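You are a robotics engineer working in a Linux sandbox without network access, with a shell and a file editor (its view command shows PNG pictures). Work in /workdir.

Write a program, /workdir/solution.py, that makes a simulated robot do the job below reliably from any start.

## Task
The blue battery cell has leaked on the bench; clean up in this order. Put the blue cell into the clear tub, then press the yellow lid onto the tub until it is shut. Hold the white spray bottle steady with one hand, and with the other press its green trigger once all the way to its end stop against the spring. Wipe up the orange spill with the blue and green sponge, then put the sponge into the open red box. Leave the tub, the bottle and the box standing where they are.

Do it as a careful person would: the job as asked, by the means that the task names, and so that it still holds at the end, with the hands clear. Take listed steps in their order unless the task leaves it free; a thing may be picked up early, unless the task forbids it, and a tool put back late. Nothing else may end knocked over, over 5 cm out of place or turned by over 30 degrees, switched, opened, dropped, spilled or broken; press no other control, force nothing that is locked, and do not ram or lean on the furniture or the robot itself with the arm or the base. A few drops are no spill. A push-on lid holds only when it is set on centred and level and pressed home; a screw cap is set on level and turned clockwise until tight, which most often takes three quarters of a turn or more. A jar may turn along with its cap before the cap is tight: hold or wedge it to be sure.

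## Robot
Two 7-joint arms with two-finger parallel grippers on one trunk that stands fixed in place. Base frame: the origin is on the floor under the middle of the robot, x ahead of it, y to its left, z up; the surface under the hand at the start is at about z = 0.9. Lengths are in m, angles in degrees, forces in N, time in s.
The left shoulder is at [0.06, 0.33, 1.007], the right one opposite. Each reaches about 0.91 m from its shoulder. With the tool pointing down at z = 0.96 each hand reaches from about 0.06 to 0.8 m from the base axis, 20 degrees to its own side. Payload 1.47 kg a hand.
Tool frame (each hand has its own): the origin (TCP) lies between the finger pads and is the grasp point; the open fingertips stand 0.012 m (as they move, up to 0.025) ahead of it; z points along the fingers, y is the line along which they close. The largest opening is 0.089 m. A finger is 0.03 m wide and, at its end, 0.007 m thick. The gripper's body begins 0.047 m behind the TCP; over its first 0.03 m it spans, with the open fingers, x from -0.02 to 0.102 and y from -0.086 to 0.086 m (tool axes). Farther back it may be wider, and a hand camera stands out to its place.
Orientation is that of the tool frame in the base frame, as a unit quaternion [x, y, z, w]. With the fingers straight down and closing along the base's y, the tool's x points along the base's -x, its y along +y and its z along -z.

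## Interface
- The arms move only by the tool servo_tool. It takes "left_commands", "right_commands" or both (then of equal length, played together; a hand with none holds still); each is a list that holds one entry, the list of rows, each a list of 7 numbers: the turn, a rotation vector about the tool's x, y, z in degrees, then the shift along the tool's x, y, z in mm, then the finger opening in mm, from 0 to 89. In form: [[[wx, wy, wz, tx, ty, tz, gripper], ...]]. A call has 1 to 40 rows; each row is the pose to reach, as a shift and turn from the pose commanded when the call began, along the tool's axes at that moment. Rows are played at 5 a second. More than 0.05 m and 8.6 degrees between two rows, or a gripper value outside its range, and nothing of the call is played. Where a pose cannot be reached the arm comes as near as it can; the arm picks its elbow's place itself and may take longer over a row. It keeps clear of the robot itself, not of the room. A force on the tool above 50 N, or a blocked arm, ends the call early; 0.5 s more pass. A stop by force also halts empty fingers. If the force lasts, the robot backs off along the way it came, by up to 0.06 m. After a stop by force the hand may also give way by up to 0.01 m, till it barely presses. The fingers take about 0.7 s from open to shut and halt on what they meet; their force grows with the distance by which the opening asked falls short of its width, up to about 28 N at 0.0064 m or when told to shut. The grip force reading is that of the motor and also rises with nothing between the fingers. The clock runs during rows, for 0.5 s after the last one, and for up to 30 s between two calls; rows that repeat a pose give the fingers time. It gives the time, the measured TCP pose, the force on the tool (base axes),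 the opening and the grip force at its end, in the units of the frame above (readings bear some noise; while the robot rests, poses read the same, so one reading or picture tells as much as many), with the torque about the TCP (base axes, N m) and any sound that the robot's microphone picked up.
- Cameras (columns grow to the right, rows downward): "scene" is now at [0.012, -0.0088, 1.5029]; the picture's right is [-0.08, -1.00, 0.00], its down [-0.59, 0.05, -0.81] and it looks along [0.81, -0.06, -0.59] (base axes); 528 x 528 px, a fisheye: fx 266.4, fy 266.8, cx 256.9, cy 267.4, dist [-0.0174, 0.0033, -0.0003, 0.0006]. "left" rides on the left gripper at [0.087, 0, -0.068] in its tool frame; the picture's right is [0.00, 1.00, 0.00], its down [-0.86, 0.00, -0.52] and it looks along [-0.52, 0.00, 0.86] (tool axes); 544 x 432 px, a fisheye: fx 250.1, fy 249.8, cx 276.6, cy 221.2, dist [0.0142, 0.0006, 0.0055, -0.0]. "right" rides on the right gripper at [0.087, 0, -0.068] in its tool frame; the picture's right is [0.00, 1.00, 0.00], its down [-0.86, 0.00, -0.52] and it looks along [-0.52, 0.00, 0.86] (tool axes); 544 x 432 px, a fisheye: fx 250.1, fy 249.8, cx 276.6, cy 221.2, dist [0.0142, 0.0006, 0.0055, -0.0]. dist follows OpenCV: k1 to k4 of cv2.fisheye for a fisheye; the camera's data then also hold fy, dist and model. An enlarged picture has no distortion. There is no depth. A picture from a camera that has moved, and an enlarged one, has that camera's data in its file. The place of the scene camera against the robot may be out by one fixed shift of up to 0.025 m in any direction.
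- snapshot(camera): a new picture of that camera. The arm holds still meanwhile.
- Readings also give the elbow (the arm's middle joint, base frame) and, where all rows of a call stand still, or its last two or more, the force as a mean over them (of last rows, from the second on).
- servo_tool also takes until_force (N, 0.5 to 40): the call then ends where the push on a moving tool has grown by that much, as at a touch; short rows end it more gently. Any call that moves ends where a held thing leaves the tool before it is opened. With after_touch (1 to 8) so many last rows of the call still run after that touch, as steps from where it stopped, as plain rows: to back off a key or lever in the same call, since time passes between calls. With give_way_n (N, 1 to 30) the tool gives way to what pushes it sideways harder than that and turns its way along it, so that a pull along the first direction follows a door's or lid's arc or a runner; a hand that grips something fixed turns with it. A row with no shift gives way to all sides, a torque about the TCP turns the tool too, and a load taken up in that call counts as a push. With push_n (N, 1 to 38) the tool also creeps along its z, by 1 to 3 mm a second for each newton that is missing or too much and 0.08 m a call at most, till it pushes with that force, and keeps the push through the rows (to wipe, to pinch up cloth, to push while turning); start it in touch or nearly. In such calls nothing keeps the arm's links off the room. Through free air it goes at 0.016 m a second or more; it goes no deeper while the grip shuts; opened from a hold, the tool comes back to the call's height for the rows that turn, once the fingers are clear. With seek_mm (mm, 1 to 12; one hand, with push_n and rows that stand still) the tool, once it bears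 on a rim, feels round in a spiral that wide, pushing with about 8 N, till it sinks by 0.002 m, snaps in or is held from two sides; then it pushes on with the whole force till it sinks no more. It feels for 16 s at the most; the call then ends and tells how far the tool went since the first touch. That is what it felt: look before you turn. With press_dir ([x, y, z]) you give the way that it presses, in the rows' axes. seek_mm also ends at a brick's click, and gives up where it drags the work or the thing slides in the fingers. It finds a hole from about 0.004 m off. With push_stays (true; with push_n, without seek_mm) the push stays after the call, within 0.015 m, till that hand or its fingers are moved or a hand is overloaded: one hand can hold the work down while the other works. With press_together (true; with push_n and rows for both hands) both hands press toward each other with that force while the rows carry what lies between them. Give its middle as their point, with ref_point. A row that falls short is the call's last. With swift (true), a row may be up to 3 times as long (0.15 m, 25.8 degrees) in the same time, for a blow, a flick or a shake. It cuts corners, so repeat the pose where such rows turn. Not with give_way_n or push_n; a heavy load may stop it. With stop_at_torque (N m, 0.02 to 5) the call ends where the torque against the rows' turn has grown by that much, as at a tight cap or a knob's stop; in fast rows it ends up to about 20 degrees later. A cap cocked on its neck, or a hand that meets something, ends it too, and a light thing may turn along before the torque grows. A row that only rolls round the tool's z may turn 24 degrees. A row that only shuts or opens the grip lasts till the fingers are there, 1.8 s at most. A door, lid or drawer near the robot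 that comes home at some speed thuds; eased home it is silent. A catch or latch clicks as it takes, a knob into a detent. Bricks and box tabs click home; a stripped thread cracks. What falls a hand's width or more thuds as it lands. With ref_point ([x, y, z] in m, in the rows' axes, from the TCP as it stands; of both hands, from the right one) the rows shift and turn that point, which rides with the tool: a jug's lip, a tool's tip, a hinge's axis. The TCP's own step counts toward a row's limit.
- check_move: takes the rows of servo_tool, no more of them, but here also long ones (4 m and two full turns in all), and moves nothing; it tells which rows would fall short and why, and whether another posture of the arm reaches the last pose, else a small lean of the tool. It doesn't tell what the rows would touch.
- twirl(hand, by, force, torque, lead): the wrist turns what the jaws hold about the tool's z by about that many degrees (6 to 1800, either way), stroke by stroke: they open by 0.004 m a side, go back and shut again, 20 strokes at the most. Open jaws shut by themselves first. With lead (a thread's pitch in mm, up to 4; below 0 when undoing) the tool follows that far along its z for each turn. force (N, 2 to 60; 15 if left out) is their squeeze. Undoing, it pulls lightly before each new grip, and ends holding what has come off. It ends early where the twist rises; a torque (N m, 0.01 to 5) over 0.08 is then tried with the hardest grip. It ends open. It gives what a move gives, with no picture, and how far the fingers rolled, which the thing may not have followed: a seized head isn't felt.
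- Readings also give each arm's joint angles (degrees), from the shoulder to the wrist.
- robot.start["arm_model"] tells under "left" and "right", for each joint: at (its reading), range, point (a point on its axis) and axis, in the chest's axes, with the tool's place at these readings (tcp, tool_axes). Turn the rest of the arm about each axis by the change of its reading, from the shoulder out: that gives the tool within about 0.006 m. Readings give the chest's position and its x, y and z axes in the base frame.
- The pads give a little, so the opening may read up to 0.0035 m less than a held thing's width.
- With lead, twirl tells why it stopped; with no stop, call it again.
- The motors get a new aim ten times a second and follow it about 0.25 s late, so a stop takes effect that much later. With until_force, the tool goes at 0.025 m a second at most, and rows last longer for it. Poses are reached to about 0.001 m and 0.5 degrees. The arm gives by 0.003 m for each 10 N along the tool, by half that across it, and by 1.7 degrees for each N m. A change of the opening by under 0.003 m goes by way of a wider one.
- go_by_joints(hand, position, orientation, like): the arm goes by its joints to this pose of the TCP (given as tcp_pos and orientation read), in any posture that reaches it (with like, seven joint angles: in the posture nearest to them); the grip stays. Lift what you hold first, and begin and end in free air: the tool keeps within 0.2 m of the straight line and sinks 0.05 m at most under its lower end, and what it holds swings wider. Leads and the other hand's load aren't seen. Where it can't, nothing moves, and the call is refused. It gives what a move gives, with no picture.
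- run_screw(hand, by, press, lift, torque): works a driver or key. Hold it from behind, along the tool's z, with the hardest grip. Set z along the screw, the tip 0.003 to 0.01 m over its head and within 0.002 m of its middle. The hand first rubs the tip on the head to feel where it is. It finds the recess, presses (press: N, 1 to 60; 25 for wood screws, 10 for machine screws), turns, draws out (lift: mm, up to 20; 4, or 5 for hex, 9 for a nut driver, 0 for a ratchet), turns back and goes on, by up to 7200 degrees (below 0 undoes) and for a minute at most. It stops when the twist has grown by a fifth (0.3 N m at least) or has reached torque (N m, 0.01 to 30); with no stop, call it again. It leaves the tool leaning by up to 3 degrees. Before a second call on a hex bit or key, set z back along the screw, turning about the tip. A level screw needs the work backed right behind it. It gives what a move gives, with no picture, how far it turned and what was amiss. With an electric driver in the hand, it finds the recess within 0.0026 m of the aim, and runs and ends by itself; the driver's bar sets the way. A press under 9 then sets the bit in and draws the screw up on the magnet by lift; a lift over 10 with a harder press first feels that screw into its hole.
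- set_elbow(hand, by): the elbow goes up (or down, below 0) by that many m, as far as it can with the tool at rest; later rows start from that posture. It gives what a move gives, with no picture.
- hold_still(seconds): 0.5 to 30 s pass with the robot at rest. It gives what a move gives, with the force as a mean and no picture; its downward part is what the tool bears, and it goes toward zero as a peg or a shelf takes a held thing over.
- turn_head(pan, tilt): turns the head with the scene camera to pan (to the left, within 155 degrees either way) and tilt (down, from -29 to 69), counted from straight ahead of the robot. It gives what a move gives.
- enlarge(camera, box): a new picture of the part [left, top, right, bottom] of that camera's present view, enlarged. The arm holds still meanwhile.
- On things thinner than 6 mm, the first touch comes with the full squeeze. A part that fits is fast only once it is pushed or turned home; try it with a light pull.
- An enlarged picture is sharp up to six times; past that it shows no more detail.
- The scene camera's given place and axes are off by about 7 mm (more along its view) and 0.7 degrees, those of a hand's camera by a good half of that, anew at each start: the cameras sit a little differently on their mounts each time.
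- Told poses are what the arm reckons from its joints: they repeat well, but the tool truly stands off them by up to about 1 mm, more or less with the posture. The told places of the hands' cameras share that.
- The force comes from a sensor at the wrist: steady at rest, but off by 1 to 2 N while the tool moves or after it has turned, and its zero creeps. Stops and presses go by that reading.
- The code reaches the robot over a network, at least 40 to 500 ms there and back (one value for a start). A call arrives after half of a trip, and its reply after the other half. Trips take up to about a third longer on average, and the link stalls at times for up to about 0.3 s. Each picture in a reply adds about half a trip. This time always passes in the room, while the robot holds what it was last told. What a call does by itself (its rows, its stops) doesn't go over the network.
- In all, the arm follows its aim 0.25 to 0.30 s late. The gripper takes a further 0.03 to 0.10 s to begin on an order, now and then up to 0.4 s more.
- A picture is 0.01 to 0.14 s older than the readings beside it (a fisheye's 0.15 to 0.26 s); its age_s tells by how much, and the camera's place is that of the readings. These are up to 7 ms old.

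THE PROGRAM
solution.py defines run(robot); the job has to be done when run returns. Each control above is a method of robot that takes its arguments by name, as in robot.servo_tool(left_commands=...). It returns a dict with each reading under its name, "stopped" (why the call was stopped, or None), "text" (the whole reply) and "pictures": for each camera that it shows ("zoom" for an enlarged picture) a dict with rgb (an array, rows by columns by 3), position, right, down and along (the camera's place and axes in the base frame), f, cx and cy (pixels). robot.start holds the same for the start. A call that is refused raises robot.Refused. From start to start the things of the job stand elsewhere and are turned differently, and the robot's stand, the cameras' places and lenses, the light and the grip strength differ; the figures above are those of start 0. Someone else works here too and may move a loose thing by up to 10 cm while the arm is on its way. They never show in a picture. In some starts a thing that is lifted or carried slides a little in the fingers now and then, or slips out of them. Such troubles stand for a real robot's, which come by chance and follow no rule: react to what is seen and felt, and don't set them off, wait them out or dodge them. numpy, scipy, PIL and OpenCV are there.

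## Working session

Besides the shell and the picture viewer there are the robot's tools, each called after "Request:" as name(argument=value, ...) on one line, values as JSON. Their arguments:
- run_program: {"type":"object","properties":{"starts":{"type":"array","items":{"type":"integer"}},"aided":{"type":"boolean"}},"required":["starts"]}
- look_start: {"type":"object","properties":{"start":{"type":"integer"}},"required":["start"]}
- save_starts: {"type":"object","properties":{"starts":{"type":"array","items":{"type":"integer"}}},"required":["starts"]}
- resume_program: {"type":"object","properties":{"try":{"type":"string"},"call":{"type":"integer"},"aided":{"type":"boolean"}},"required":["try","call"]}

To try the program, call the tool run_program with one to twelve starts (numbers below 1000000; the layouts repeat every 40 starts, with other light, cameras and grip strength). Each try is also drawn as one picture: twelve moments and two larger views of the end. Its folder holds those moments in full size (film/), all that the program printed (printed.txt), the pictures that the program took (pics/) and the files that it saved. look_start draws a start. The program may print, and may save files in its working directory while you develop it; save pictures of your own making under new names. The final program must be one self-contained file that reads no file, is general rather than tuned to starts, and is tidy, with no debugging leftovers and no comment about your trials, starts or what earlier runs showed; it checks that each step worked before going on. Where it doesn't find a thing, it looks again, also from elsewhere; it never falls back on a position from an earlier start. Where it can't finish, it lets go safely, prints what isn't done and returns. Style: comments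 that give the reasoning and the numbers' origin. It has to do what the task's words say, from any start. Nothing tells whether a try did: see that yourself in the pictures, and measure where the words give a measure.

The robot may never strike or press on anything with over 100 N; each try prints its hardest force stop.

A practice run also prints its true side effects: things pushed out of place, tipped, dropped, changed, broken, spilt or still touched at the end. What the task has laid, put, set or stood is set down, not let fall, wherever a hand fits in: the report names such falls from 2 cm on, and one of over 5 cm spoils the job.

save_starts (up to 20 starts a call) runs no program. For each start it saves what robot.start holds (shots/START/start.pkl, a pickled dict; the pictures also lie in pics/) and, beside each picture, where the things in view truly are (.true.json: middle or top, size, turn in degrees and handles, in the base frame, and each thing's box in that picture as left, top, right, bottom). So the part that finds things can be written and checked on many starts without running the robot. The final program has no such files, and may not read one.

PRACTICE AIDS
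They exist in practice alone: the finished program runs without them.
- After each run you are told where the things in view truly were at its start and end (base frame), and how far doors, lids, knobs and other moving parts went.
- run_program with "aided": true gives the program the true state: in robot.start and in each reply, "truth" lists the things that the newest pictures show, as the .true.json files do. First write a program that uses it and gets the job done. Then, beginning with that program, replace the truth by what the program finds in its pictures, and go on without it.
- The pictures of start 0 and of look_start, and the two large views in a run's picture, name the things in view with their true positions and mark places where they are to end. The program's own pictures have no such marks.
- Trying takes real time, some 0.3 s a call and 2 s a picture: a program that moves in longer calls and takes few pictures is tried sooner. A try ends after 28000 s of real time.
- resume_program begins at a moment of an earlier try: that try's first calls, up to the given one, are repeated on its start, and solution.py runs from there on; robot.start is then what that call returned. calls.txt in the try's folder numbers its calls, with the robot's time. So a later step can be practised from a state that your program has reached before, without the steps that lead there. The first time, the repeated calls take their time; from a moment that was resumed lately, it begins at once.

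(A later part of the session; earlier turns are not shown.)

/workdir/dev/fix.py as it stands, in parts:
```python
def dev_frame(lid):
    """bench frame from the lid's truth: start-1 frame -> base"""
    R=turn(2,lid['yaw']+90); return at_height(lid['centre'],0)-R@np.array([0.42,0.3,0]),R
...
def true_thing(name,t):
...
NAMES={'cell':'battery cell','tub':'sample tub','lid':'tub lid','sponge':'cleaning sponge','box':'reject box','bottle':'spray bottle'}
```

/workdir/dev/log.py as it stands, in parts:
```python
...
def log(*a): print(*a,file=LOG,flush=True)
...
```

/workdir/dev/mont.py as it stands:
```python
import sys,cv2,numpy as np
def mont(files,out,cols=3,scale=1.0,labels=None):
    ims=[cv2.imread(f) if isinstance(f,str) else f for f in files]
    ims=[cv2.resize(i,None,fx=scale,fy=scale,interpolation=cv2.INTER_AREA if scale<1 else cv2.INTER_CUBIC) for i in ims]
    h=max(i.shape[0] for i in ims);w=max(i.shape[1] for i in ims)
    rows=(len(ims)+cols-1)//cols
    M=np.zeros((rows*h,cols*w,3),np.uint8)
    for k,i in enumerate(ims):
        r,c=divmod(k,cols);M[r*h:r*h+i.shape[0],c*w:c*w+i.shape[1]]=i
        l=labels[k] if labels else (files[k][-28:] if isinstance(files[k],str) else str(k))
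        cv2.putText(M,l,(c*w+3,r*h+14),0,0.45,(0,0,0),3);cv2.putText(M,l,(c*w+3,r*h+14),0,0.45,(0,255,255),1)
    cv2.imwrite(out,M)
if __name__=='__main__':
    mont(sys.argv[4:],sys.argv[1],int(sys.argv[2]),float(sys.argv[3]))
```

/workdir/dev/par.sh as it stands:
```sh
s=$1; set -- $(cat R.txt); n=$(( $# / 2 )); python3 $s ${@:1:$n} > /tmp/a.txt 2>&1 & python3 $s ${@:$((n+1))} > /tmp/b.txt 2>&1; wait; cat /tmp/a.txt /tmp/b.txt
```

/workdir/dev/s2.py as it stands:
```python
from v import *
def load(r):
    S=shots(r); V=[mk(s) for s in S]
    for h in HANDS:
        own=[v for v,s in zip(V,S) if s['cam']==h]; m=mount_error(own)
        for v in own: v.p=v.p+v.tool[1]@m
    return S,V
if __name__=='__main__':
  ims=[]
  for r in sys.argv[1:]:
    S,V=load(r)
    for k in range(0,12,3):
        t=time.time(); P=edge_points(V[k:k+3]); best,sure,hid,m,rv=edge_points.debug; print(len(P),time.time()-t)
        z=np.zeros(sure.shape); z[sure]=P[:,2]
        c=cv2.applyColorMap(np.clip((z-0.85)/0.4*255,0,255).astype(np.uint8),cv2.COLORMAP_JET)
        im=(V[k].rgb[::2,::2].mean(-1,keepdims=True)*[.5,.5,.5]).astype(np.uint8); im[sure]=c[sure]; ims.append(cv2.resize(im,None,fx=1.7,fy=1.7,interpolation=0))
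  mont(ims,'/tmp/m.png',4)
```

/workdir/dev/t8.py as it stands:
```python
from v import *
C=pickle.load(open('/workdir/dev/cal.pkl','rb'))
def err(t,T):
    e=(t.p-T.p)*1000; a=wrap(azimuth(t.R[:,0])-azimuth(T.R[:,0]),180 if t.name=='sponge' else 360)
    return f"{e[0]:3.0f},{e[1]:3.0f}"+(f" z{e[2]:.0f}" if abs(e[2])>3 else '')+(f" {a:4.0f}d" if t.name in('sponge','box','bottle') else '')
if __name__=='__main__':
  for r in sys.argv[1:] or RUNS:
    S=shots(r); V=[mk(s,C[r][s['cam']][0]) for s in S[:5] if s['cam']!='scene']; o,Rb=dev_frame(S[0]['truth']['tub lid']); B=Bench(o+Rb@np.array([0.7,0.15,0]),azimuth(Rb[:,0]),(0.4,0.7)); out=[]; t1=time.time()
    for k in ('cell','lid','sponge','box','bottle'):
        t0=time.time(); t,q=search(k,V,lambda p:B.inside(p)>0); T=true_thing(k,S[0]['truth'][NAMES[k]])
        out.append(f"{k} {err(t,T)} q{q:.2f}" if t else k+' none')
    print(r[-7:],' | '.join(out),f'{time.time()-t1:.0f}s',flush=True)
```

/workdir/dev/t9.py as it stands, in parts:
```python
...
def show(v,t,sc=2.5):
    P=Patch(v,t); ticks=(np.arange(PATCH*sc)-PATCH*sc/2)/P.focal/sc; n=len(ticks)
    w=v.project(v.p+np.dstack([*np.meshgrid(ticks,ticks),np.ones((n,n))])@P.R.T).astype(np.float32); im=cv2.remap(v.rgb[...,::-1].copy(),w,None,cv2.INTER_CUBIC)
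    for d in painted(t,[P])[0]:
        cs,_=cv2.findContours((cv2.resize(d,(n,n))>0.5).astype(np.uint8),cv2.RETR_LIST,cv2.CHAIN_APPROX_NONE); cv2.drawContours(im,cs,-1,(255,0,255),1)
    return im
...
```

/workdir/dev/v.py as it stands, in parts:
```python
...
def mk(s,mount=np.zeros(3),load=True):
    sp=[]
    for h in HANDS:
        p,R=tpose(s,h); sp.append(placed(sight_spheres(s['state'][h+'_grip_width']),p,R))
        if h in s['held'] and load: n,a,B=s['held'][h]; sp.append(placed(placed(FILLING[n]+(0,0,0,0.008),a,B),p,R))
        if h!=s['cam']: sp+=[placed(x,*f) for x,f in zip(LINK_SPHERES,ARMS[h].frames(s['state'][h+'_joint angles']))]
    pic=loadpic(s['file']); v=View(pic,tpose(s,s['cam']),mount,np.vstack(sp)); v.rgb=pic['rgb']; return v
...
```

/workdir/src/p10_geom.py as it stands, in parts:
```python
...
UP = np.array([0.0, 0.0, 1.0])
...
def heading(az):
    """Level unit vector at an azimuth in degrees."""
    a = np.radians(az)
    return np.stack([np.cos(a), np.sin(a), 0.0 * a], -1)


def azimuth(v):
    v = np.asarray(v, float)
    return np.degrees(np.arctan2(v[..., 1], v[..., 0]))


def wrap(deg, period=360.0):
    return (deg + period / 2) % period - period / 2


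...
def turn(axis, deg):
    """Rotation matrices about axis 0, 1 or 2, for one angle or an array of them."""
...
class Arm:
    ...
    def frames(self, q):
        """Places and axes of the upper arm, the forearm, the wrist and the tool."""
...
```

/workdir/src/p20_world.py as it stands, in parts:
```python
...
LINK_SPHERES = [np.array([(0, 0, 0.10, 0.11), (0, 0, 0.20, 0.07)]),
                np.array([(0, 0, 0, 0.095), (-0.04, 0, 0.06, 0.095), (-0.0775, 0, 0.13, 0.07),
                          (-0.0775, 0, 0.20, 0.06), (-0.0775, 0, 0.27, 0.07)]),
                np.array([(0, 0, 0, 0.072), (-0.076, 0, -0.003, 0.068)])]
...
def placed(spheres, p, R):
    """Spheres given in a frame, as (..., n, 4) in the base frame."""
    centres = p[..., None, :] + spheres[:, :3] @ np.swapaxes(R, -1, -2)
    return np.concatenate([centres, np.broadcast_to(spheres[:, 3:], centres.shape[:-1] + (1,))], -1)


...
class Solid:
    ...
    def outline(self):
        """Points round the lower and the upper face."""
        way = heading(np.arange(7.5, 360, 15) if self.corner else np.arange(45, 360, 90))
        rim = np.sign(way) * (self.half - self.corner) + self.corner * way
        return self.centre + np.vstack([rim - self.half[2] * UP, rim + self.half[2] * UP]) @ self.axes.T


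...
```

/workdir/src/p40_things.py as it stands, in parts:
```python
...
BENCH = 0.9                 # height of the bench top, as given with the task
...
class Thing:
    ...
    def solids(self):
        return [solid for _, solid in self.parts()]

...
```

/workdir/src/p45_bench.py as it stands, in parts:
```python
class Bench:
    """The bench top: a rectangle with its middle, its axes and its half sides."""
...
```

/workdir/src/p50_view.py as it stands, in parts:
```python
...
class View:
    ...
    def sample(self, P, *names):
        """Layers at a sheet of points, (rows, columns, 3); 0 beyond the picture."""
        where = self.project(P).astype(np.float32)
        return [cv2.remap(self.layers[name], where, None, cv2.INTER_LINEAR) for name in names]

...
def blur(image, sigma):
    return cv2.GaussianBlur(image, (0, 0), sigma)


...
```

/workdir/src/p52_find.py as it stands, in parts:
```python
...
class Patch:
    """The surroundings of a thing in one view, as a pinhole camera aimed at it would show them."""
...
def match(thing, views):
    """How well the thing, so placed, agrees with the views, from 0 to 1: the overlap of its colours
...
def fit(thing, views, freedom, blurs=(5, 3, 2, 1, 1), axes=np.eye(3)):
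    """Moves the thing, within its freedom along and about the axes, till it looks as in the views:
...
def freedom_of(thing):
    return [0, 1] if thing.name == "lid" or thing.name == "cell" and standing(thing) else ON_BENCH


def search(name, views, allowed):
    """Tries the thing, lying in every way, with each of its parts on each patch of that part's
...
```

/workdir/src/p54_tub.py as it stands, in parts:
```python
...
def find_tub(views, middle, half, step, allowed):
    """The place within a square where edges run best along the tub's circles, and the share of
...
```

View /tmp/m.png

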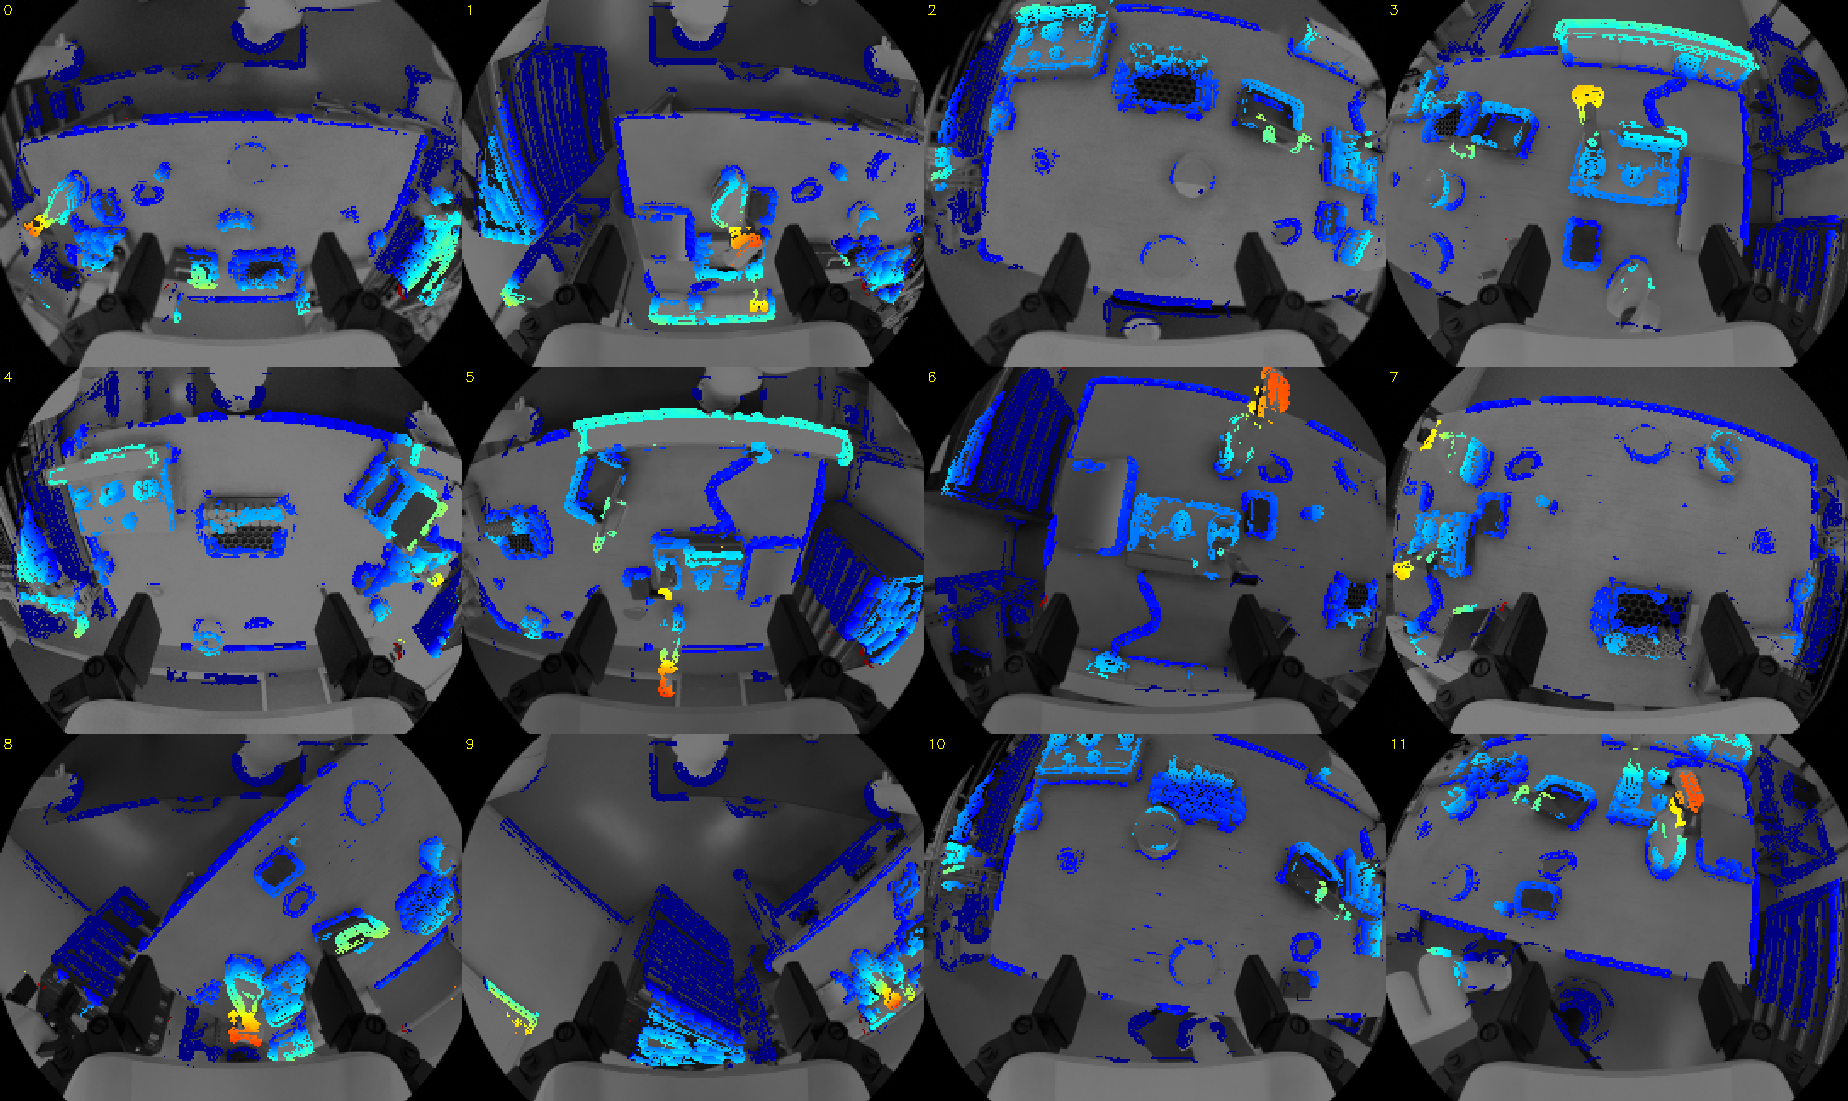

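```bash
cd /workdir; cat > src/p56_room.py <<'E'

# ---------------------------------------------------------------- the bench, its fixtures and the spill

def edge_points(views):
    """Places of the edges that three pictures from nearby viewpoints show. Each pixel of the first
    is tried at all distances from 0.2 to 2 m, a pixel of parallax apart, against the other two."""
    for view in views:
        view.layers["detail"] = np.tanh(8 * (blur(view.layers["grey"], 0.7) - blur(view.layers["grey"], 3)))
    own = views[0].layers
    rows, columns = own["grey"].shape
    rays = views[0].rays(np.dstack(np.meshgrid(np.arange(0, columns, 2), np.arange(0, rows, 2))))
    step, misses = 0.06, []
    for nearness in np.arange(0.5, 5, step):
        (a, free_a), (b, free_b) = (view.sample(views[0].p + rays / nearness, "detail", "free") for view in views[1:])
        miss = blur(np.abs(a - own["detail"][::2, ::2]) + np.abs(b - own["detail"][::2, ::2]), 1.5)
        misses.append(np.where(free_a * free_b > 0.5, miss, 0.55))      # what is hidden might match, too
    misses = np.array(misses)
    best = misses[1:-1].argmin(0) + 1
    before, least, after = (np.take_along_axis(misses, best[None] + k, 0)[0] for k in (-1, 0, 1))
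    rival = np.where(np.abs(np.arange(len(misses))[:, None, None] - best) > 2, misses, 9).min(0)
    sure = (least < 0.6 * rival) & (own["free"][::2, ::2] > 0.5)
    # A match counts where its neighbours agree, and only on the edge itself, not in its halo.
    agree = sum(np.roll(sure, k, (0, 1)) & (np.abs(np.roll(best, k, (0, 1)) - best) < 2) for k in zip(*np.mgrid[-2:3, -2:3].reshape(2, -1)))
    slope = np.hypot(*np.gradient(blur(own["grey"], 1)))
    sure &= (agree > 12) & (slope > np.maximum(0.015, 0.6 * cv2.dilate(slope, np.ones((7, 7)))))[::2, ::2]
    nearness = 0.5 + step * (best + (before - after) / (2 * np.maximum(before, after) - 2 * least + 1e-6))
    return views[0].p + rays[sure] / nearness[sure, None]
E
cd dev; cat > s3.py <<'E'
from s2 import *
ims=[]
for r in sys.argv[1:]:
    S,V=load(r); P=np.vstack([edge_points(V[k:k+3]) for k in range(0,12,3)]); P=P[(P[:,2]>0.915)]; P=P[np.argsort(P[:,2])]
    im=np.full((420,620,3),255,np.uint8); pix=lambda p:np.round(np.stack([310-p[...,1]*300,400-p[...,0]*300],-1)).astype(int)
    c=cv2.applyColorMap(np.clip((P[:,2:]-0.88)/0.35*255,0,255).astype(np.uint8),cv2.COLORMAP_JET)[:,0]
    for u,cc in zip(pix(P),c): cv2.rectangle(im,tuple(u),tuple(u+1),cc.tolist(),-1)
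    T=S[-1]['truth']; o,R=dev_frame(T['tub lid']) if 'tub lid' in T else (0,0)
    if 'tub lid' in T: cv2.polylines(im,[pix(o+np.array([[.3,-.55,0],[1.1,-.55,0],[1.1,.85,0],[.3,.85,0]])@R.T)],True,(0,0,0))
    for k,n in NAMES.items():
        if n in T:
            for s in true_thing(k,T[n]).solids(): cv2.polylines(im,[cv2.convexHull(pix(s.outline()))],True,(200,0,200))
    ims.append(im)
mont(ims,'/tmp/m.png',3,1,sys.argv[1:])
E
python3 s3.py 013_start{1,21,7,6,10,36,31,8,28}
```

```text
(no output)
```

View /tmp/m.png

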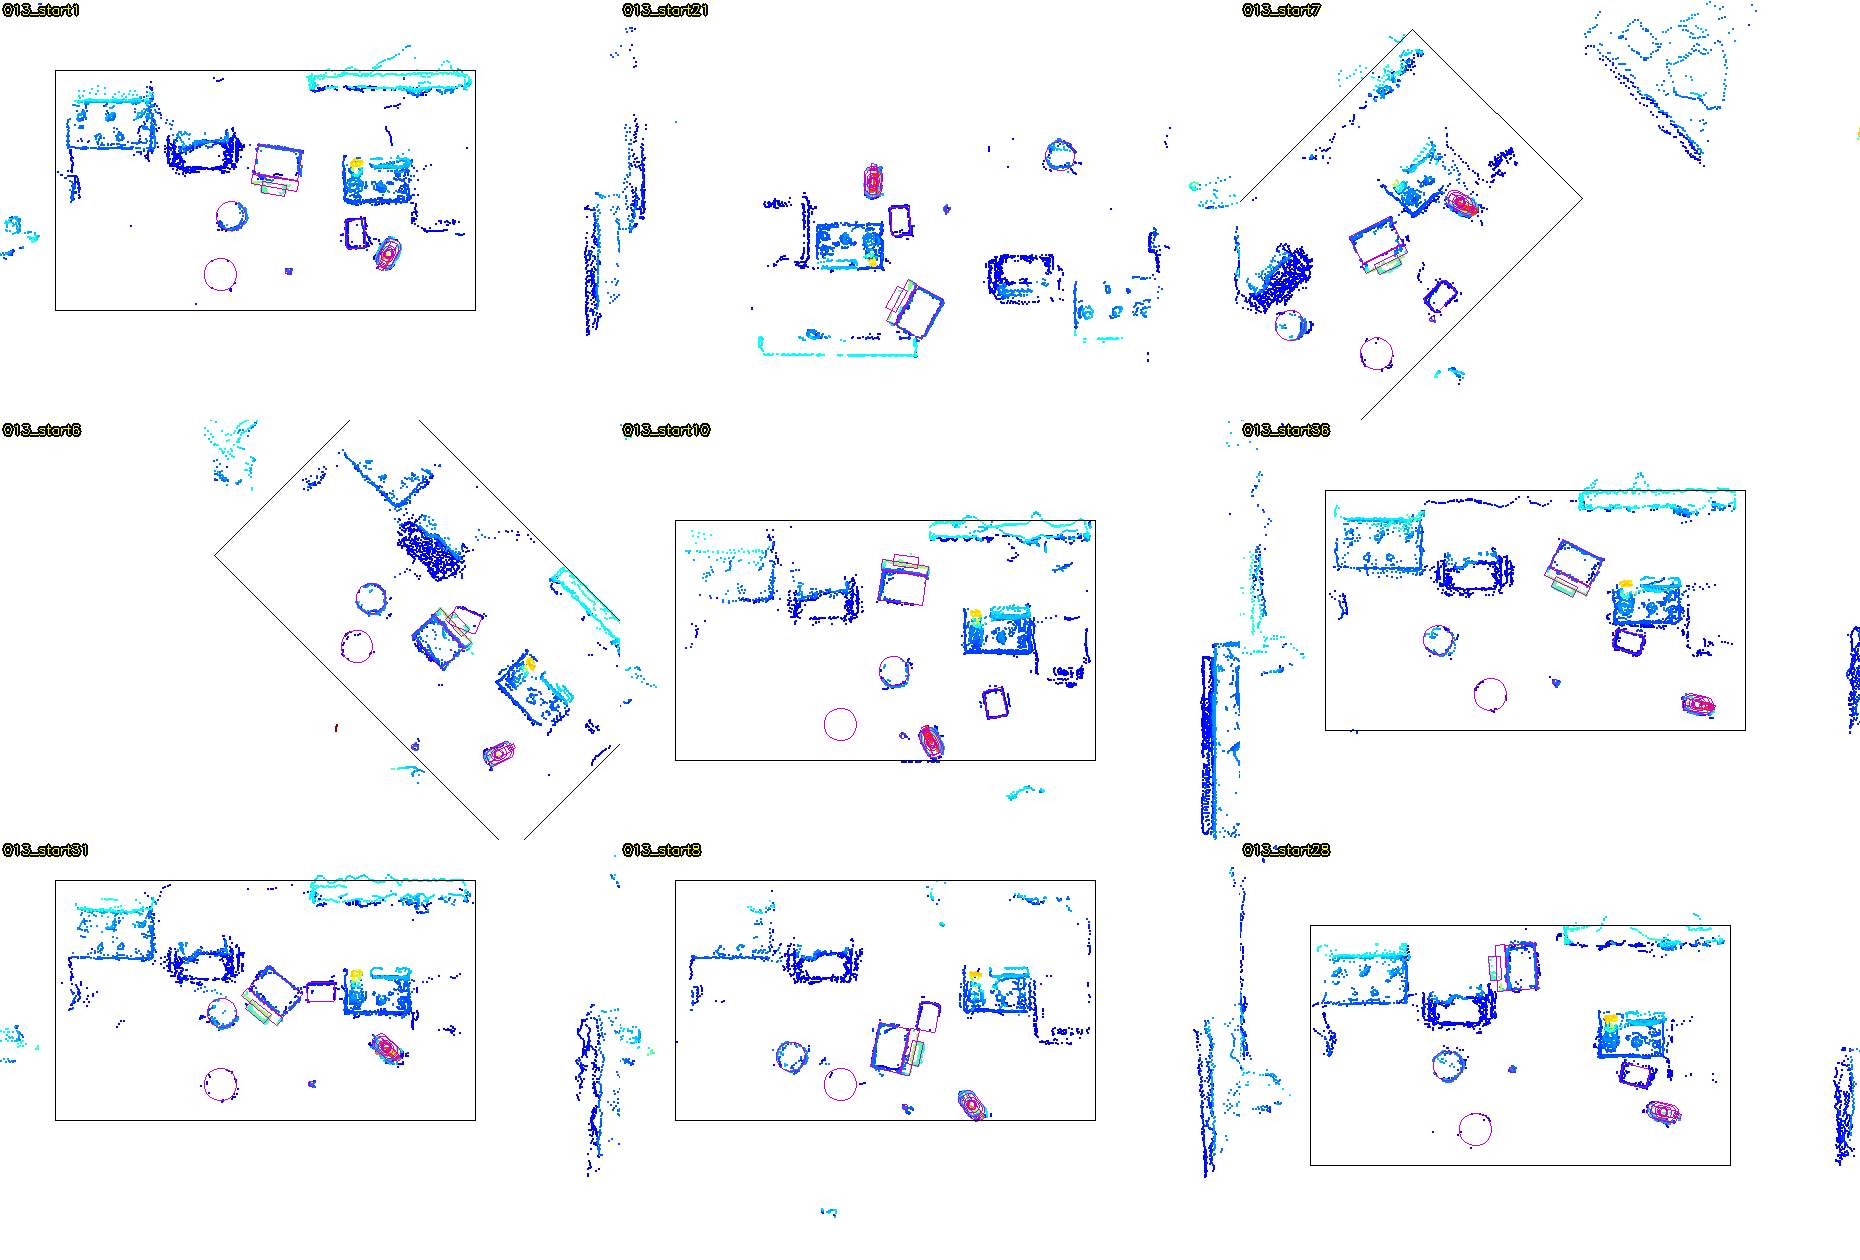

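```bash
cd /workdir; python3 - <<'E'
f='src/p56_room.py'; s=open(f).read()
s=s.replace('''    return views[0].p + rays[sure] / nearness[sure, None]
''','''    # The distance is unsure by 15 mm at 1 m, growing with its square. Taking the far end of that
    # sinks marks on the bench into it.
    distance = 1 / nearness[sure & (nearness > 1.1), None]
    return views[0].p + rays[sure & (nearness > 1.1)] * (distance + 0.015 * distance ** 2)


class Fixtures:
    """Whatever else stands about, as columns under the points seen on it, in a grid of 1 cm."""
    LOW, CELLS = np.array([-0.3, -1.3, BENCH - 0.04]), np.array([160, 260, 64])

    def __init__(self, points):
        count = np.histogramdd(100 * (points[points[:, 2] > BENCH + 0.012] - self.LOW), [np.arange(n + 1) for n in self.CELLS])[0]
        filled = (count > 0) & (27 * ndimage.uniform_filter(count, 3) > 4.5)      # lone points are mismatches
        filled = np.maximum.accumulate(filled[..., ::-1], -1)[..., ::-1]
        self.field = ndimage.distance_transform_edt(~filled, 0.01) if filled.any() else np.ones(self.CELLS)

    def distance(self, P):
        cells = 100 * (P.reshape(-1, 3) - self.LOW) - 0.5
        return ndimage.map_coordinates(self.field, cells.T, order=1, mode="nearest").reshape(P.shape[:-1])


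def edge_contrast(views, lines, out, apart):
    """How much brighter it is just inside each line of points than outside. A camera beyond the
    line also sees the bench's side, whose lower edge misleads, so it counts for little."""
    steps = shown = 0.0
    for view in views:
        (inner, free), (outer, also) = (view.sample(lines + side * apart * out, "grey", "free") for side in (-1, 1))
        weight = free * also * np.where(((view.p - lines) * out).sum(-1) < 0, 1.0, 0.25)
        steps += (weight * np.clip(np.log((inner + 0.1) / (outer + 0.1)), -0.1, 0.3)).sum(-1)
        shown += weight.sum(-1)
    return steps / np.maximum(shown, 0.25 * len(views) * lines.shape[-2])


def find_bench(views, points):
    """The rectangle round these points whose sides stand out best against the darker floor."""
    def side(az):
        out, along = heading(az), heading(az + 90)
        depths = (points @ out).max() + np.arange(0.01, 0.8, 0.005)
        span = np.linspace((points @ along).min() - 0.1, (points @ along).max() + 0.1, 60)
        contrast = edge_contrast(views, depths[:, None, None] * out + span[:, None] * along + BENCH * UP, out, 0.005)
        return contrast.max(), depths[contrast.argmax()]

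    yaw = max(np.arange(0, 90, 0.5), key=lambda yaw: sum(side(yaw + az)[0] ** 2 for az in (0, 90, 180, 270)))
    high, low = np.reshape([side(yaw + az)[1] for az in (0, 90, 180, 270)], (2, 2))
    return Bench(turn(2, yaw)[:2, :2] @ (high - low) / 2, yaw, (high + low) / 2)
''')
open(f,'w').write(s)
f='dev/v.py'; s=open(f).read()
s=s.replace("if h!=s['cam']: sp+=[placed(x,*f) for x,f in zip(LINK_SPHERES,ARMS[h].frames(s['state'][h+'_joint angles']))]","sp+=[placed(x,*f) for x,f in zip(LINK_SPHERES,ARMS[h].frames(s['state'][h+'_joint angles']))][:2 if h==s['cam'] else 3]")
open(f,'w').write(s)
E
cd dev; cat > s4.py <<'E'
from s2 import *
from t8 import err
for r in sys.argv[1:]:
    S,V=load(r); W=V[::3]; T=S[-1]['truth']
    if 'tub lid' not in T: T['tub lid']={'centre':[*{'0':(0.88,-0.2),'21':(0.83,-0.25)}[r[9:]],0.905],'yaw':90,'foot_top_z':[0.9,0.91]}
    out=[]; F={}; t0=time.time()
    for k in ('cell','lid','sponge','box','bottle','tub'):
        t,q=search(k,W,within_reach) if k!='tub' else find_tub(W,np.array([0.4,0,0]),0.8,0.003,within_reach)
        F[k]=t; out.append(f"{k} {err(t,true_thing(k,T[NAMES[k]]))} q{q:.2f}" if t else k+' none')
    t1=time.time(); B=find_bench(W,np.array([t.p for t in F.values()])); o,R=dev_frame(T['tub lid'])
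    C=(B.p+(np.array([[1,1,0],[-1,1,0],[-1,-1,0],[1,-1,0]])*[*B.half,0])@B.R.T-o)@R
    print(r[9:],' | '.join(out),f'{t1-t0:.0f}s\n    bench yaw {wrap(azimuth(B.R[:,0])-azimuth(R[:,0]),90):.1f}',np.round(1000*(np.sort(C[:,:2],0).reshape(2,2,2).mean(1).T.ravel()-[.3,1.1,-.55,.85])),f'{time.time()-t1:.0f}s',flush=True)
E
ls ../runs | grep ^013 > R.txt; sh par.sh s4.py
```

```text
0 cell   1,  2 q0.77 | lid   1,  2 q0.91 | sponge   1,  2    2d q0.73 | box  -1,  0   -1d q0.86 | bottle   2,  3   -1d q0.63 | tub   1,  1 q0.43 5s
    bench yaw 0.5 [-0. -1.  8.  5.] 5s
1 cell   3, -2 q0.76 | lid   2,  0 q0.92 | sponge   4, -1   -0d q0.80 | box   5,  1    1d q0.81 | bottle   2,  1    2d q0.67 | tub   2,  2 q0.32 5s
    bench yaw 0.0 [ 2.  3.  6. 10.] 5s
10 cell 349,762 z-23 q0.67 | lid -40,-1385 z77 q0.78 | sponge   1, -0    0d q0.72 | box   2, -0   -0d q0.91 | bottle   1,  1    2d q0.63 | tub  -4,  0 q0.28 5s
    bench yaw 0.0 [  -0.  217. -900.  125.] 5s
21 cell   2,  0 q0.75 | lid   2,  1 q0.72 | sponge   1,  1    2d q0.78 | box  -1, -1    1d q0.90 | bottle -505,437   88d q0.52 | tub  -1, -2 q0.36 5s
    bench yaw 0.5 [  -5.   10. -181.   12.] 5s
28 cell   2,  0 q0.72 | lid  -0,  0 q0.90 | sponge   2,  0    0d q0.82 | box   6,  4   -1d q0.90 | bottle   0, -2    1d q0.72 | tub  -3, -1 q0.32 5s
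    bench yaw 0.0 [ -0. 243.  13. 102.] 4s
31 cell   2, -5 q0.75 | lid   2,  1 q0.90 | sponge  -0, -0    1d q0.77 | box   4,  1   -0d q0.81 | bottle   2, -4   -2d q0.54 | tub   1, -2 q0.32 5s
    bench yaw -0.5 [  -1.   -6. -503.  139.] 4s
35 cell   2,  1 q0.62 | lid  -1,  2 q0.90 | sponge 102,912 z32   57d q0.24 | box   1,  0    1d q0.88 | bottle  -2, -2    4d q0.70 | tub  -3,  1 q0.30 5s
    bench yaw 0.0 [ -1.  -3.  10. 132.] 5s
36 cell   2,  1 q0.78 | lid   1,  2 q0.93 | sponge   1, -0    2d q0.83 | box   2,  2    1d q0.88 | bottle 564,-204 -138d q0.46 | tub   2,  1 q0.37 5s
    bench yaw 0.0 [-124.  142. -520.   10.] 5s
5 cell   3,  0 q0.65 | lid   1,  3 q0.86 | sponge   2,  2    1d q0.74 | box   5,  1    1d q0.81 | bottle  -0, -1    3d q0.71 | tub   3,  6 q0.35 5s
    bench yaw 0.0 [  -2.    4. -398.   23.] 5s
6 cell -230,-669 z-23 q0.57 | lid   1, -1 q0.91 | sponge 484,536 z32    2d q0.21 | box   3, -2    0d q0.92 | bottle 434, 45 -128d q0.32 | tub  -1, -3 q0.35 5s
    bench yaw 0.5 [   4.  237. -271.   14.] 5s
7 cell 704,-844 z-23 q0.60 | lid  -2,  1 q0.94 | sponge  -1,  1    0d q0.82 | box   1,  0    0d q0.82 | bottle   0, -2    0d q0.67 | tub 801,-403 q0.23 5s
    bench yaw 0.0 [-149.   -8. -493.   17.] 4s
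8 cell  -1,  0 q0.76 | lid   0,  0 q0.93 | sponge   6,  2    0d q0.63 | box   2, -1    1d q0.89 | bottle   1, -0   -1d q0.63 | tub  -3,  1 q0.40 5s
    bench yaw -0.5 [0. 2. 9. 8.] 5s
```

```bash
cd /workdir/dev; cat > s5.py <<'E'
from s2 import *
from t9 import show
ims=[];L=[]
for a in sys.argv[1:]:
    r,k=a.split(':'); S,V=load('013_start'+r); T=true_thing(k,S[-1]['truth'][NAMES[k]])
    t=fit(T,V[::3],freedom_of(T)); print(a,match(T,V[::3]),match(t,V[::3]),(t.p-T.p)*1000)
    for v in V[::3]:
        ims.append(show(v,t,2)); L.append(f'{a} {match(t,[v]):.2f}')
        P=Patch(v,t); ims.append(cv2.resize((np.dstack([P.seen[0],P.seen[-1],0.3*(1-P.free)])*255).astype(np.uint8),None,fx=2,fy=2)); L.append('')
mont(ims,'/tmp/m.png',8,1,L)
E
python3 s5.py 35:sponge 6:sponge 6:bottle 21:bottle 36:bottle 7:cell
```

```text
35:sponge 0.6438900988721054 0.654462110454535 [2.8629 2.588  0.    ]
6:sponge 0.28701840063260353 0.2741941608267147 [ 3.6127 -0.9475  0.    ]
6:bottle 0.6622438095430956 0.6782255224117929 [-0.1279 -0.8483  0.    ]
21:bottle 0.573567993015773 0.595609769846169 [ 4.2271 -0.4882  0.    ]
36:bottle 0.5943016221544876 0.7038470698804121 [-0.915 -3.366  0.   ]
7:cell 0.7274443034536854 0.7540220412609144 [ 0.0603 -0.9959  0.    ]
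```

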